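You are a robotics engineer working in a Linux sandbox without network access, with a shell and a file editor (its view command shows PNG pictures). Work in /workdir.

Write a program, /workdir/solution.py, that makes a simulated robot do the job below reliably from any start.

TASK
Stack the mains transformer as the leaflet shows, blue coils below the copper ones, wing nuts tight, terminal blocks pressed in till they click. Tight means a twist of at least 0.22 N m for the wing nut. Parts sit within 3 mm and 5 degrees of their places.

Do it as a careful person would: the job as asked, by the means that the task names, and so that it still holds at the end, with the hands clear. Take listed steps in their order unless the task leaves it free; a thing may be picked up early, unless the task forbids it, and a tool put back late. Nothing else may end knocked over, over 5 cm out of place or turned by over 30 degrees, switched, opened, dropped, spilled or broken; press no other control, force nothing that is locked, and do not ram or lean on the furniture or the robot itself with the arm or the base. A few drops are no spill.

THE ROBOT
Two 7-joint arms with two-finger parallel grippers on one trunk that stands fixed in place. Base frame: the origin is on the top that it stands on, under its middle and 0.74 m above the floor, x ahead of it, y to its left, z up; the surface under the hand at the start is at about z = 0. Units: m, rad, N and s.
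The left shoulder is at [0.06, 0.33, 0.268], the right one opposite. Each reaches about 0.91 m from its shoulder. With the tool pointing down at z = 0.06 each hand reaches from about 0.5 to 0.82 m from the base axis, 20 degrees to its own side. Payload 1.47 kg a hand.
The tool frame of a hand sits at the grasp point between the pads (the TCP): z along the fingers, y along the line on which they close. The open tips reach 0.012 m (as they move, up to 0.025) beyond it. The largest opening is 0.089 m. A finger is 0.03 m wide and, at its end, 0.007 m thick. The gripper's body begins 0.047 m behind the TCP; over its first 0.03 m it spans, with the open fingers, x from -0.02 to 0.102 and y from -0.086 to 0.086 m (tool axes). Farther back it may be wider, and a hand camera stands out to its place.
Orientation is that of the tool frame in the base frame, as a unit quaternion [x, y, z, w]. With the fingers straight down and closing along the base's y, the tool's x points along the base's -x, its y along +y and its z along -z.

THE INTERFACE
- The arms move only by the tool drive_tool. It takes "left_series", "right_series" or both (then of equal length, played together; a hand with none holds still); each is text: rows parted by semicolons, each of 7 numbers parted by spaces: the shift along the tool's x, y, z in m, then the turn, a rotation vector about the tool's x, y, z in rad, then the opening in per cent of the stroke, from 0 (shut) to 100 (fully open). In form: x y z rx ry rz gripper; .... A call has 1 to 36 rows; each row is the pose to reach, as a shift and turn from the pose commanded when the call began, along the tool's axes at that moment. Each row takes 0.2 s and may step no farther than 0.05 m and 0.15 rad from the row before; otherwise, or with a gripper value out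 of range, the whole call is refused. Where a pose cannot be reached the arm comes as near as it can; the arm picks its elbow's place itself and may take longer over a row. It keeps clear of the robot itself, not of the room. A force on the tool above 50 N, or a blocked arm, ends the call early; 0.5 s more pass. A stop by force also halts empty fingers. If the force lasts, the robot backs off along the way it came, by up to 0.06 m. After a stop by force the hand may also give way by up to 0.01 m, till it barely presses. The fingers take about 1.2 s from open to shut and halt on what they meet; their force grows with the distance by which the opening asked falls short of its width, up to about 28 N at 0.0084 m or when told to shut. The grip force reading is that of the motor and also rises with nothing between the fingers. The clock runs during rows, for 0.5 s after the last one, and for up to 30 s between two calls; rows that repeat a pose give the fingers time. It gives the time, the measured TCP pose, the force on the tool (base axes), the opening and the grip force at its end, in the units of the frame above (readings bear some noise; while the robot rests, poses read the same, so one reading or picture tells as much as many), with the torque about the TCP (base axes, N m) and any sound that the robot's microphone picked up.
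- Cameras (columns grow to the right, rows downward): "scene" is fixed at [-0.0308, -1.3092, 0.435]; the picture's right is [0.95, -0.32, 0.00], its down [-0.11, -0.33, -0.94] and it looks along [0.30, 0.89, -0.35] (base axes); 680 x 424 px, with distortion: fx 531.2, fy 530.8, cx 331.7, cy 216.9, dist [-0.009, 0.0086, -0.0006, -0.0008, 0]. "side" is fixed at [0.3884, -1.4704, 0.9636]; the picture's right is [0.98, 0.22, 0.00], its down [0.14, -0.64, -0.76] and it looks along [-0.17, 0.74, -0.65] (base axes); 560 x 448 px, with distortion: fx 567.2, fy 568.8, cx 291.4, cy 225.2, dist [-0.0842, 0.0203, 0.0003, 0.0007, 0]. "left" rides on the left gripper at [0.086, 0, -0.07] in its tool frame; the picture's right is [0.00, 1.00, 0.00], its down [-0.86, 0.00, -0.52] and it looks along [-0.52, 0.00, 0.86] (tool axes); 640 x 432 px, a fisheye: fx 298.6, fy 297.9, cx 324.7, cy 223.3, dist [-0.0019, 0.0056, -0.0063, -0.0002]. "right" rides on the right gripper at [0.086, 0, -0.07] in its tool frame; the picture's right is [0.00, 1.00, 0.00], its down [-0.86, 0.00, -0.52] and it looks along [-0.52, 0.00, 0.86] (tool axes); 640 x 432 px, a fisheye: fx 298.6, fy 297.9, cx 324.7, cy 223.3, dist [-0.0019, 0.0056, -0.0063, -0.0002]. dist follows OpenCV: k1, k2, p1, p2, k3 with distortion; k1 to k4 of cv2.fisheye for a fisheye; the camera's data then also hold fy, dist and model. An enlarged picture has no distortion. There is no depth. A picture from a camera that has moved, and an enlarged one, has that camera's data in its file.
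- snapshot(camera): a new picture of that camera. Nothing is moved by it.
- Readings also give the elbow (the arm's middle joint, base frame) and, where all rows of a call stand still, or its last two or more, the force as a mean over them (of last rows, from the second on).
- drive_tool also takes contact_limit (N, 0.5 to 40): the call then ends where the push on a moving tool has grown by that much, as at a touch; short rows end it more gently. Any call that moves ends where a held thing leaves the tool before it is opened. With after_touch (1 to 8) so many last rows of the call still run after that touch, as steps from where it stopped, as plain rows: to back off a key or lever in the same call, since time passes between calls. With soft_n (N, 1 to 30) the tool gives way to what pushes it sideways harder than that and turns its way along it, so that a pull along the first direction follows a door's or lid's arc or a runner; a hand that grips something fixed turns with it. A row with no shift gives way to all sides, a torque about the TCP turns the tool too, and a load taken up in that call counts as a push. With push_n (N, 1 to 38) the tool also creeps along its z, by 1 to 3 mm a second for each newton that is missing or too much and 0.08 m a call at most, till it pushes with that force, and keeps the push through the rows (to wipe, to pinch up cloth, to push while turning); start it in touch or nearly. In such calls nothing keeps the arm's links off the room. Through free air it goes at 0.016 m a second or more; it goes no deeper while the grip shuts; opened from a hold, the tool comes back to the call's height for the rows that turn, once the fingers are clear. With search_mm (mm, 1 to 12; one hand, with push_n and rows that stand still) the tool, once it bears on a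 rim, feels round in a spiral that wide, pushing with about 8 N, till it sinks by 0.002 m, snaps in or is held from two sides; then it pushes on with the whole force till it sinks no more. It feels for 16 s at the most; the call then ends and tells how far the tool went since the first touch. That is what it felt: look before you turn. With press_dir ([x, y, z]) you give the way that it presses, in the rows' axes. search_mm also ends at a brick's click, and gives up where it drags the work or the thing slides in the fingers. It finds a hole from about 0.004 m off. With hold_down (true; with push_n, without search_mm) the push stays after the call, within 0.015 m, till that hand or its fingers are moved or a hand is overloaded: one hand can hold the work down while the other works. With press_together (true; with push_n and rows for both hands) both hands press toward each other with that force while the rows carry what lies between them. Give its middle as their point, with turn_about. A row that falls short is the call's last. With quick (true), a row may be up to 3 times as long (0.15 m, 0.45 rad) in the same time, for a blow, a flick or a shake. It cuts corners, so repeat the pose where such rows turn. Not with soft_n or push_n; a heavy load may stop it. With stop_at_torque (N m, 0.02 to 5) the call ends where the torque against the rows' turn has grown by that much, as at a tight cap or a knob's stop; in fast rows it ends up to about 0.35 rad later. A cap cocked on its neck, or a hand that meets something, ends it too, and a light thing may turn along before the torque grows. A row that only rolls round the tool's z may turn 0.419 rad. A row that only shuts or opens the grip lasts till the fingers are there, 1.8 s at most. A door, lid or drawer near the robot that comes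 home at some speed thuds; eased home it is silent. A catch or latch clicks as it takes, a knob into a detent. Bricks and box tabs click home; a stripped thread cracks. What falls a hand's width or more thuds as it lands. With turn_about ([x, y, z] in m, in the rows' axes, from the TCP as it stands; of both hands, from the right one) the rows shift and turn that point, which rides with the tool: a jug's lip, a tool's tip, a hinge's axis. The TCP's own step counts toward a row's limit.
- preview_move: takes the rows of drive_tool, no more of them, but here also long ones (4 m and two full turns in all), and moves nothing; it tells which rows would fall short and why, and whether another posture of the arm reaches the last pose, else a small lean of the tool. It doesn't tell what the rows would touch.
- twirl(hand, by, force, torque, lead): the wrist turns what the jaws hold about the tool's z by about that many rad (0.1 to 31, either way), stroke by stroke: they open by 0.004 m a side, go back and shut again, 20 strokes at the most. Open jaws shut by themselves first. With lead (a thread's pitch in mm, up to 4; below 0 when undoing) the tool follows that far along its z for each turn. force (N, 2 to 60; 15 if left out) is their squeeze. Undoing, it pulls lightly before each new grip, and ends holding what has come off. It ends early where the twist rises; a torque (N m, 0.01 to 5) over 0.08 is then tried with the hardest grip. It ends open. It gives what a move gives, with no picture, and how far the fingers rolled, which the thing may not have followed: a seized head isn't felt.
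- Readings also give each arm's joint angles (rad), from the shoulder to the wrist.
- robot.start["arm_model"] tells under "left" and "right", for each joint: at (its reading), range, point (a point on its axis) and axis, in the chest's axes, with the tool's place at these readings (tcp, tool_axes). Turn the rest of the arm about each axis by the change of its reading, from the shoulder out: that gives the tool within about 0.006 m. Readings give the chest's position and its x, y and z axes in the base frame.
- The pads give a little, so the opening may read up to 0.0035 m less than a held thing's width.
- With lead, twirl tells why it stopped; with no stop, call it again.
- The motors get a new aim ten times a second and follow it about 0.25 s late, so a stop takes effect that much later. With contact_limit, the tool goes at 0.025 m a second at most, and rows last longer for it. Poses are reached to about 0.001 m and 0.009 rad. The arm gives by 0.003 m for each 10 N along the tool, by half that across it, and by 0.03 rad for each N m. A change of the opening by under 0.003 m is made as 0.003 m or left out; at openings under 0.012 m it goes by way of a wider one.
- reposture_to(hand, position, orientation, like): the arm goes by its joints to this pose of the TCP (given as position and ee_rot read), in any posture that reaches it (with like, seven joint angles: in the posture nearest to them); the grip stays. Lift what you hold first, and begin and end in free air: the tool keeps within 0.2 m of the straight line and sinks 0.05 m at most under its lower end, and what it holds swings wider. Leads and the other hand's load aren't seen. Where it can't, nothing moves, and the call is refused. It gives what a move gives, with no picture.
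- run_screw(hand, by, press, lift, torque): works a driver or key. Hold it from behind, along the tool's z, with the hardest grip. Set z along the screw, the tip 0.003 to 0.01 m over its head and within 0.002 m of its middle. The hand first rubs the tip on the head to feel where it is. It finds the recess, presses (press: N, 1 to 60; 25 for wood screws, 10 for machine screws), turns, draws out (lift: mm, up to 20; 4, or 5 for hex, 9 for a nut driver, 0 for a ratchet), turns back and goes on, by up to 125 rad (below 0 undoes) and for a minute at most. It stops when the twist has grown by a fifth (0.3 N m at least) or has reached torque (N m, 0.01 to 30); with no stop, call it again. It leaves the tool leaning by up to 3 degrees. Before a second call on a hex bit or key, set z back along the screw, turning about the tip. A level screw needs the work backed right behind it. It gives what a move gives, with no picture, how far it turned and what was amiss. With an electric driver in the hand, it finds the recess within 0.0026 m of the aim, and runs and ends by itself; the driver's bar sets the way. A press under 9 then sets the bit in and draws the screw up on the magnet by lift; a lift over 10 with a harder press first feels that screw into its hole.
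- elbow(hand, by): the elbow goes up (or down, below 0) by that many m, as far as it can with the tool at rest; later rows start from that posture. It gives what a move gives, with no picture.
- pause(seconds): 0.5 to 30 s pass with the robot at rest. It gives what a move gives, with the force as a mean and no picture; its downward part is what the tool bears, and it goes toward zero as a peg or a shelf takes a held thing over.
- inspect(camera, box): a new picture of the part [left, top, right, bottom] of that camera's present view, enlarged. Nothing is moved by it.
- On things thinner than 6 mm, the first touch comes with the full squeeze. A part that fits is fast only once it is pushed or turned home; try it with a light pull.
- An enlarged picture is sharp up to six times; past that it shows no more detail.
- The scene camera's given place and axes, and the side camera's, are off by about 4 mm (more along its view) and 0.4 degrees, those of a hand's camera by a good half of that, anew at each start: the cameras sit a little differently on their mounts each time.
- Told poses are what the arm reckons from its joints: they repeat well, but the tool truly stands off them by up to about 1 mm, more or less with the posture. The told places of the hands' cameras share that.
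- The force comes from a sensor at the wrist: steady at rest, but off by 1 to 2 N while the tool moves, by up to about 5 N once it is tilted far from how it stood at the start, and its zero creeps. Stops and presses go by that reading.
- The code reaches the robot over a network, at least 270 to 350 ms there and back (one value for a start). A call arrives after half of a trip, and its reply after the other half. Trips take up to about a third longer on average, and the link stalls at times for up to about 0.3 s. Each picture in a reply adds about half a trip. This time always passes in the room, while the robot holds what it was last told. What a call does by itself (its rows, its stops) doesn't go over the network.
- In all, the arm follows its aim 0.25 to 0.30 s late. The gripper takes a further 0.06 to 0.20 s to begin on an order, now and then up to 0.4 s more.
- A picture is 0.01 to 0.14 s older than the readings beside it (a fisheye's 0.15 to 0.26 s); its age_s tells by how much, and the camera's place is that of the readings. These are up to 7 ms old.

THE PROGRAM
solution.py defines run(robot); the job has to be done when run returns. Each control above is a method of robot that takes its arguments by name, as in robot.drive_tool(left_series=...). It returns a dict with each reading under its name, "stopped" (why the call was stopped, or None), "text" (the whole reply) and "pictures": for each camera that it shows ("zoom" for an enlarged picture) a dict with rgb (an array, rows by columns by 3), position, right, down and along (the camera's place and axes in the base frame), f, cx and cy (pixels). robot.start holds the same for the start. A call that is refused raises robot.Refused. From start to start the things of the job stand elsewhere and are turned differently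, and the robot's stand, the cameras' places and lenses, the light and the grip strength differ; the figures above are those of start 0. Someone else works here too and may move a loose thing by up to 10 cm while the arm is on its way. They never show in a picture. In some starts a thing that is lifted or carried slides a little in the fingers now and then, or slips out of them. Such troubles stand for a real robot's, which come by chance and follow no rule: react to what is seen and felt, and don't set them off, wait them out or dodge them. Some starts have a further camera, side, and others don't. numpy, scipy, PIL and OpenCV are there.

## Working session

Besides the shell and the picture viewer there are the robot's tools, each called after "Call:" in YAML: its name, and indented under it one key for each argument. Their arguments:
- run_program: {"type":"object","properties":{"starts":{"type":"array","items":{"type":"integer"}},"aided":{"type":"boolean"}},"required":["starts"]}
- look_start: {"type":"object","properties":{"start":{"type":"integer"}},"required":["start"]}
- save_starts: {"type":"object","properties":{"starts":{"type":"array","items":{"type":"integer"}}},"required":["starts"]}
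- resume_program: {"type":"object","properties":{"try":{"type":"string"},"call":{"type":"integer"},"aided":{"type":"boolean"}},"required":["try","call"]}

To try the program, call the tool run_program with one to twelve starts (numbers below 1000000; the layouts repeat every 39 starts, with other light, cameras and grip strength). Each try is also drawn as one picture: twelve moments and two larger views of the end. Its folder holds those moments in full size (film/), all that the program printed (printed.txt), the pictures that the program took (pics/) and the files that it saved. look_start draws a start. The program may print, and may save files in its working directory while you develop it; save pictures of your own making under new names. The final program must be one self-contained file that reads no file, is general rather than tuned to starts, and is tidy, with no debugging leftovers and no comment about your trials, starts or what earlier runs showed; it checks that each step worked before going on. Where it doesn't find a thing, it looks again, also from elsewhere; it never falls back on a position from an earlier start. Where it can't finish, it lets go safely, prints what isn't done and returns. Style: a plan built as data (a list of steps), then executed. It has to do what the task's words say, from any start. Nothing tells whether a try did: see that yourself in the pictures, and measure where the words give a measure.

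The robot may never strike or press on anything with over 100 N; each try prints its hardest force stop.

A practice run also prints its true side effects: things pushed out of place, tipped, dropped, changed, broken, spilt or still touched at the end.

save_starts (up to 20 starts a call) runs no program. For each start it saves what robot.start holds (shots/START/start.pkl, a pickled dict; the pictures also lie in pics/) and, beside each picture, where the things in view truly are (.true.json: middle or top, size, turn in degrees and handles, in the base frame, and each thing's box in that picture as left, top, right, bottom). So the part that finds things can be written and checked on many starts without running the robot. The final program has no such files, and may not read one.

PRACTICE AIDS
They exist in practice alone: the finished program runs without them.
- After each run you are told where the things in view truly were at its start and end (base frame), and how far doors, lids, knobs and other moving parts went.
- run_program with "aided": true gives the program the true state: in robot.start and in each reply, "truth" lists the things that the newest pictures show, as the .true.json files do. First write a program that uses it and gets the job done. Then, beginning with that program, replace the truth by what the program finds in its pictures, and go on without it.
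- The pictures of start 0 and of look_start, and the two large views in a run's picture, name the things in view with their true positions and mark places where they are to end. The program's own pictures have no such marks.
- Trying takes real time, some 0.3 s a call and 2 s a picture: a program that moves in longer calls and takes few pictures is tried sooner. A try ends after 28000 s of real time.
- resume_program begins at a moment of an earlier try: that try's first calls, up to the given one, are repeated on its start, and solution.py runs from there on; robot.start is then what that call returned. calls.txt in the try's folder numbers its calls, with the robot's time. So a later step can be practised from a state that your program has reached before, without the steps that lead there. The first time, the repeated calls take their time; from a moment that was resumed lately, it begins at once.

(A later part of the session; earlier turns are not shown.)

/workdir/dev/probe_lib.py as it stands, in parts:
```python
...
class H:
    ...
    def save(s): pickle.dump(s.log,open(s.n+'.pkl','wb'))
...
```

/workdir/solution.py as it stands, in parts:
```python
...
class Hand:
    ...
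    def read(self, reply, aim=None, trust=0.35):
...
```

View /workdir/runs/053_start99/film.png

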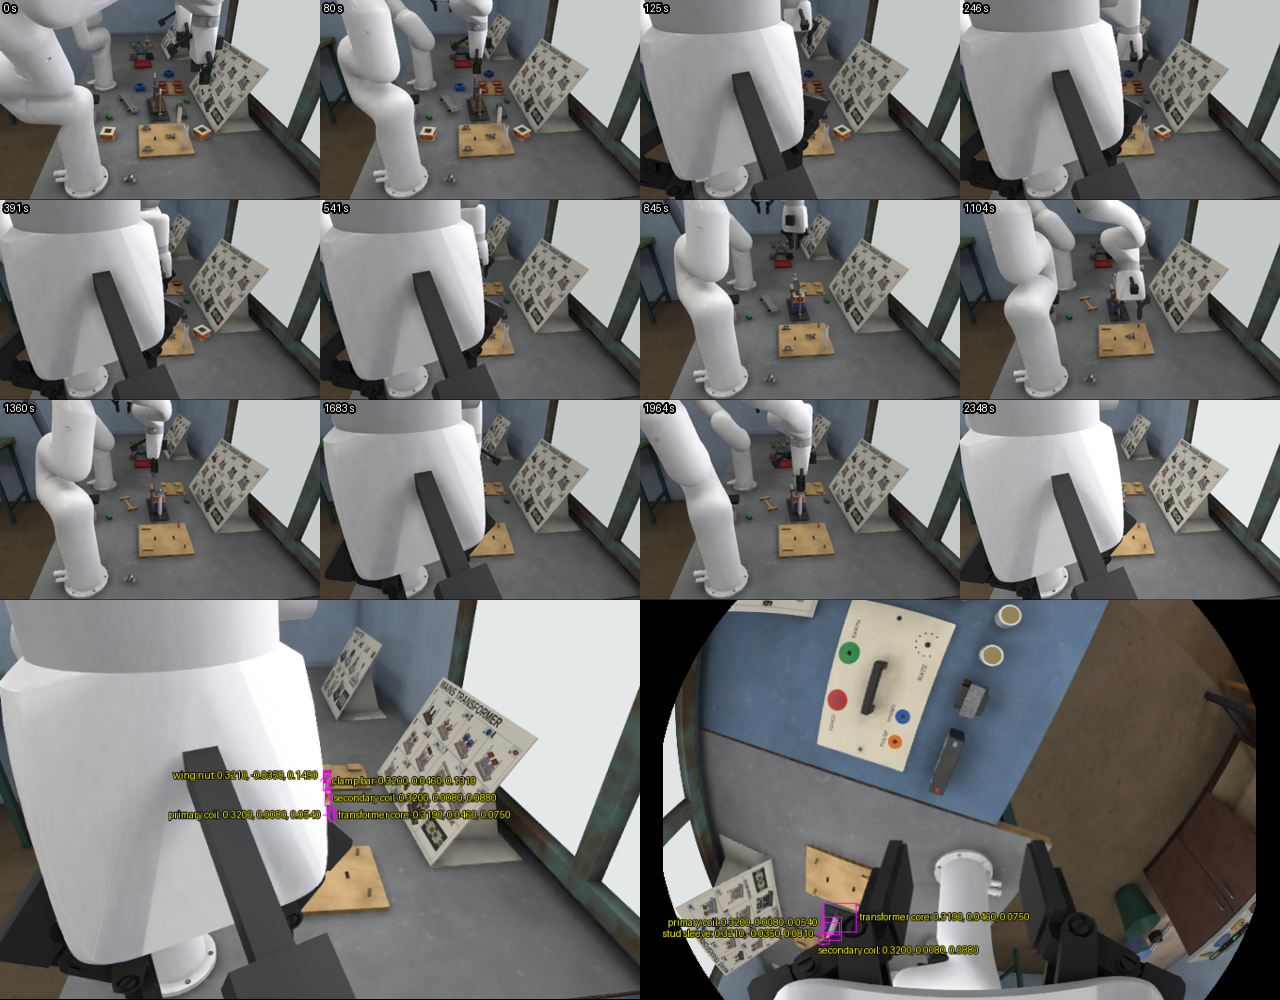

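View /workdir/runs/053_start105/film.png

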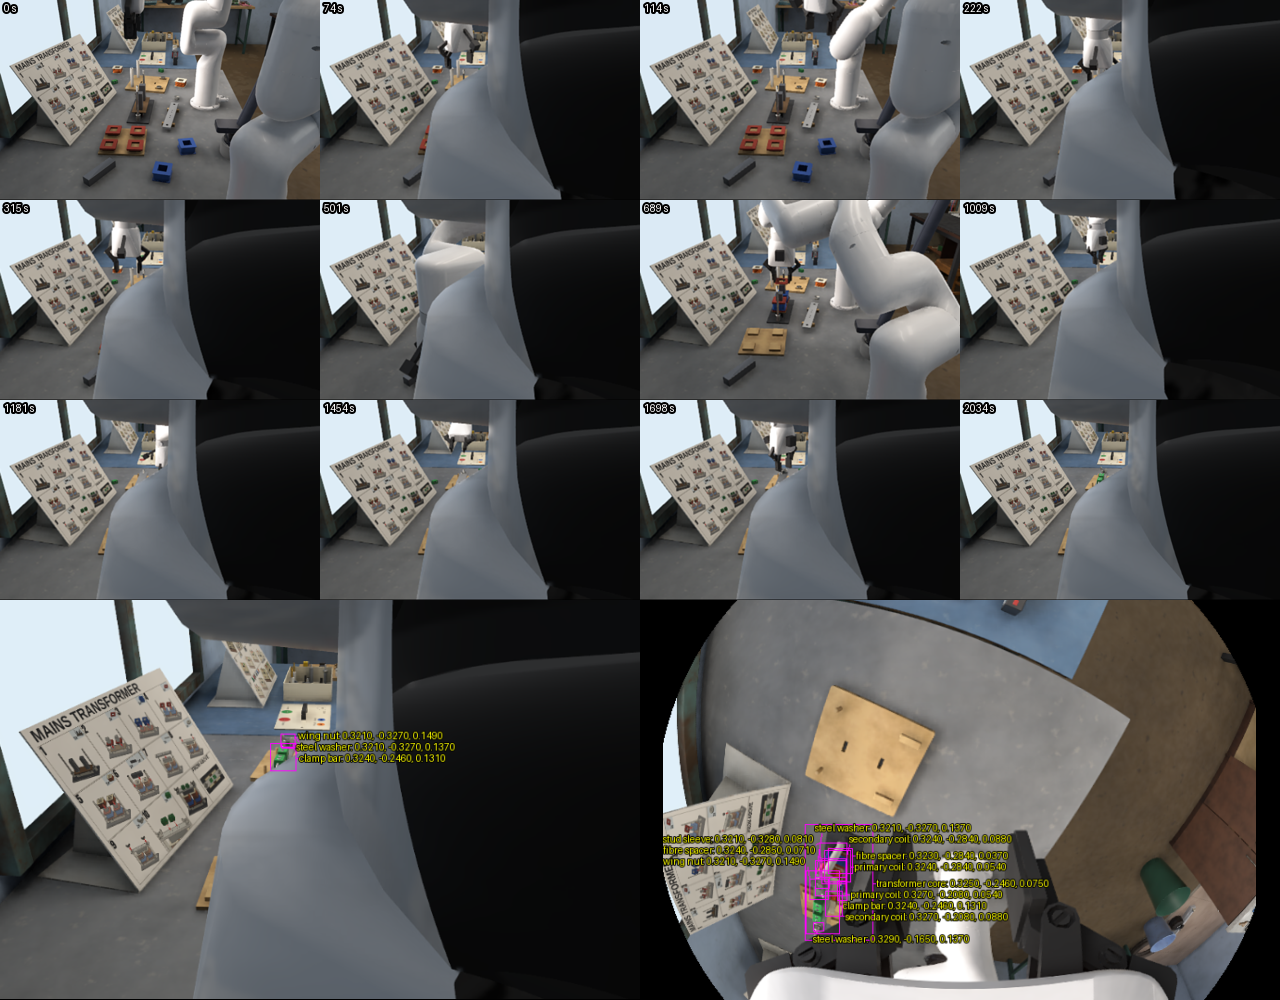

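```bash
cd /workdir && tail -5 runs/053_start99/calls.txt | cut -c1-300; grep -c -i click runs/053_start99/calls.txt; grep -n -i -E "twirl" runs/053_start99/calls.txt | cut -c1-260; grep -n -A62 "def plug" solution.py; grep -n -A45 "def retighten" solution.py
```

```text
1051 2337.9 s drive_tool
1052 2339.2 s drive_tool
1053 2340.8 s drive_tool
1054 2341.1 s preview_move
1055 2348.2 s drive_tool
0
2341:    def plug(self, leg):
2342-        """Feels the terminal's pegs into their holes and presses until it clicks."""
2343-        hand, seat, thing = leg.hand, leg.seat, leg.thing
2344-        self.align(leg)
2345-        hand.heard = ""
2346-        hand.lower(seat.place @ inverse(hand.in_hand), 2, 0.5 * MM)
2347-        hand.drive([hand.aim] * 3, push_n=CLICK_PUSH, search_mm=4)
2348-        if not hand.clicked:
2349-            if not self.measure_load(hand) or np.linalg.norm((thing.pose - seat.place)[:3, 3]) > 3.5 * MM:
2350-                raise Trouble("the terminal's pegs did not find their holes")
2351-        self.let_go(leg)
2352-        if not hand.clicked:
2353-            above = tool_pose(seat.place[:3, 3], heading_of(hand.pose)) @ shift(z=-tip_reach(0) - 9 * MM)
2354-            hand.asked = 0
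2355-            hand.follow([raised(above, 25 * MM), raised(above, 10 * MM)])
2356-            hand.lower(above, 3, 1 * MM)
2357-            hand.drive([hand.aim] * 8, push_n=CLICK_PUSH + 6)
2358-            hand.rise(LOOK_HEIGHT / 2)
2359-        if not hand.clicked:
2360-            raise Trouble("the terminal did not click")
2361-
2362-    # ---- a step from start to end
2363-
2364-    def deliver(self, leg, finish):
2365-        """Brings the load into the leg's seat, or else sets it down for a new grip; tells whether it is fitted."""
2366-        hand = leg.hand
2367-        for attempt in range(5):
2368-            try:
2369-                if attempt:
2370-                    self.view_holder(leg)
2371-                else:
2372-                    hand.rise(40 * MM)
2373-                (finish if leg.last else Worker.put)(self, leg)
2374-                return leg.last
2375-            except Trouble as trouble:
2376-                if isinstance(trouble, (Lost, GiveUp)) or not hand.load:
2377-                    raise
2378-                print(f"{trouble}; trying again")
2379-                depth = (leg.seat.place - hand.load.pose)[2, 3] + leg.seat.rise
2380-                if gap_between(hand.load.pose, leg.seat.place) < 0.02:
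2381-                    with contextlib.suppress(Blocked, OutOfReach):
2382-                        hand.rise(max(depth + LOOK_HEIGHT / 2, 2 * MM))
2383-                if attempt or isinstance(trouble, (Blocked, OutOfReach)):
2384-                    self.planner.failed += [(hand, leg.end)] * 2
2385-                    leg = self.planner.way_out(leg)
2386-        raise GiveUp(f"the {hand.load.kind} cannot be set down")
2387-
2388-    def put_right(self, views):
2389-        """Looks at the parts that merely stand on the stack, and puts back one that has been nudged."""
2390-        for thing, seat in list(self.bench.fitted.items()):
2391-            if not seat.rise:
2392-                seen = self.measure(thing, views, STANDING, (7 * MM, 7 * MM, 0, 0, 0, 0.15))
2393-                if not (seen and seat.holds(thing)):
2394-                    del self.bench.fitted[thing]
2395-                    if not seen:
2396-                        self.find_again(thing)
2397-                    self.fit(thing.kind, seat, Worker.put)
2398-                    raise Replan(f"the {thing.kind} had to be put right")
2399-
2400-    def fit(self, kind, seat, finish):
2401-        """Brings a part of the kind to the seat, with stops on the way where needed."""
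2402-        bench = self.bench
2403-        loose = bench.loose(kind) or [self.seek(kind, seat.place)]
2443:    def retighten(self):
2444-        """Tries the nuts again, since tightening one may ease the other."""
2445-        for nut, seat in self.bench.fitted.items():
2446-            if nut.kind == "nut":
2447-                try:
2448-                    self.tighten(nut, seat, snug=True)
2449-                except Lost as trouble:
2450-                    print(f"{trouble}; looking for the core")
2451-                    self.measure_holder(seat.holder, self.look_wide(seat.holder.pose), 0.11)
2452-                    self.tighten(nut, seat, snug=True)
2453-
2454-    def withdraw(self):
2455-        """Sets down what is still held, and takes the hands out of the way."""
2456-        for hand in self.hands.values():
2457-            with contextlib.suppress(Trouble, self.robot.Refused):
2458-                if hand.load:
2459-                    hand.lower(raised(hand.aim, -hand.load.pose[2, 3]), 3, 4 * MM)
2460-                    hand.load = None
2461-                    hand.set_fingers(hand.opening + 2 * FINGER_ROOM)
2462-                    hand.rise(LOOK_HEIGHT)
2463-            with contextlib.suppress(Trouble, self.robot.Refused):
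2464-                self.park(hand)
2465-
2466-
2467-# ---------------------------------------------------------------- the leaflet's steps
2468-
2469-@dataclass
2470-class Fit:
2471-    """Bring a part to its seat."""
2472-    kind: str
2473-    x: float            # the part's middle along its holder (mm)
2474-    z: float            # and its height (mm)
2475-    rise: float         # how far it is lowered over its leg or stud (mm)
2476-    finish: callable = Worker.put
2477-    holder: str = "core"
2478-    leans: tuple = LEANS
2479-
2480-    def __call__(self, worker):
2481-        holder = worker.bench.of_kind(self.holder)[0]
2482-        worker.fit(self.kind, Seat(shift(self.x * MM, 0, self.z * MM), holder, self.rise * MM, self.leans), self.finish)
2483-
2484-
2485-def pair(kind, x, bottom, height, over):
2486-    return [(kind, Fit(kind, side * x, bottom + height / 2, over - bottom)) for side in (1, -1)]
2487-
2488-
```

```bash
cd /workdir && cat > dev/lastpics.py <<'EOF'
# lastpics.py RUN : the last hand-camera picture of each start, cropped round the green terminals
import sys,glob,numpy as np,cv2
from PIL import Image,ImageDraw
ds=sorted(glob.glob(f'/workdir/runs/{int(sys.argv[1]):03d}_start*'),key=lambda d:int(d.split('start')[1]))
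tiles=[]
for d in ds:
    fs=[f for f in glob.glob(d+'/pics/*.png') if f.endswith(('_left.png','_right.png'))]
    n=max(int(f.split('/')[-1].split('_')[0]) for f in fs)
    best=None
    for f in fs:
        if int(f.split('/')[-1].split('_')[0])==n:
            a=np.array(Image.open(f).convert('RGB')).astype(int)
            g=((a[...,1]>1.35*a[...,0]+5)&(a[...,1]>1.25*a[...,2])).astype(np.float32)
            m=cv2.blur(g,(61,61))
            if best is None or m.max()>best[0]: best=(m.max(),f,np.unravel_index(m.argmax(),m.shape))
    _,f,(y,x)=best
    t=Image.open(f).convert('RGB').crop((x-160,y-160,x+160,y+160)).resize((370,370),Image.LANCZOS)
    ImageDraw.Draw(t).text((3,3),d.split('_')[-1]+' '+f.split('/')[-1]+' of '+open(d+'/calls.txt').read().split('\n')[-2].split()[0],fill='yellow');tiles.append(t)
M=Image.new('RGB',(370*4,370*((len(tiles)+3)//4)))
for k,t in enumerate(tiles): M.paste(t,(370*(k%4),370*(k//4)))
M.save('/workdir/pics/last.png')
EOF
python3 dev/lastpics.py 53; ls runs/053_start99/pics | tail -8; grep -n -A40 "def tighten" solution.py
```

```text
983_zoom.json
983_zoom.png
986_zoom.json
986_zoom.png
996_zoom.json
996_zoom.png
997_zoom.json
997_zoom.png
2264:    def tighten(self, nut, seat, snug=False):
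2265-        """Runs a nut down with the hand that is at ease there; if that is hindered, the hands take turns."""
2266-        for hand in self.planner.hands_for(seat.place) * 2:
2267-            try:
2268-                self.calibrate(hand)
2269-                return self.run_down(hand, nut, seat, snug)
2270-            except (Blocked, OutOfReach) as trouble:
2271-                print(f"{trouble}; trying again")
2272-                hand.set_fingers(WING_ROOM)
2273-        raise GiveUp("no hand can turn the nut")
2274-
2275-    def run_down(self, hand, nut, seat, snug):
2276-        """Turns a nut by its wings, half a turn at a time, until it is down and bears the twist."""
2277-        bearing = polar(seat.place, hand.arm.base)[1]
2278-        hand.asked = WING_ROOM
2279-        self.travel(hand, raised(self.over_wings(nut, nut.pose[:3, 3], bearing), LOOK_HEIGHT / 2))
2280-        self.measure_nut(hand, nut, seat)
2281-        axis, tight = nut.pose[:3, 3], False
2282-        for stroke in range(STROKES_A_NUT):
2283-            starting = not self.has_caught(nut, seat)
2284-            grasp = self.over_wings(nut, axis, bearing)
2285-            hand.follow([shift(*grasp[:3, 3] - hand.aim[:3, 3]) @ hand.aim])
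2286-            hand.roll(axis, wrapped(heading_of(hand.aim) - bearing) - wrapped(heading_of(grasp) - bearing), FAST_ROLL)
2287-            hand.set_fingers(0)
2288-            angle, sunk = wrapped(heading_of(grasp) - bearing) + STROKE_END, 0.0
2289-            if starting:
2290-                snug = hand.roll(axis, angle, FAST_ROLL, push_n=4 + min(stroke // 3, 5), stop_at_torque=0.15)
2291-            elif not snug:
2292-                sunk = PITCH * angle / (2 * math.pi)
2293-                snug = hand.roll(axis, angle, FAST_ROLL, sunk, stop_at_torque=0.12)
2294-            if snug and nut.pose[2, 3] > NUT_DOWN + 4.5 * MM:
2295-                hand.roll(axis, wrapped(heading_of(hand.aim) - bearing) - STROKE_END, FAST_ROLL / 2)
2296-            elif snug:
2297-                tight = self.twist(hand, axis)
2298-            nut.pose = shift(*axis[:2], nut.pose[2, 3] - sunk * (not snug)) @ turn(Z, heading_of(hand.pose))
2299-            force = hand.force
2300-            hand.set_fingers(WING_ROOM)
2301-            axis = axis + 0.1 * MM * (force - hand.force)
2302-            if starting or snug or stroke % 3 == 0:
2303-                self.measure_nut(hand, nut, seat)
2304-            if tight:
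```

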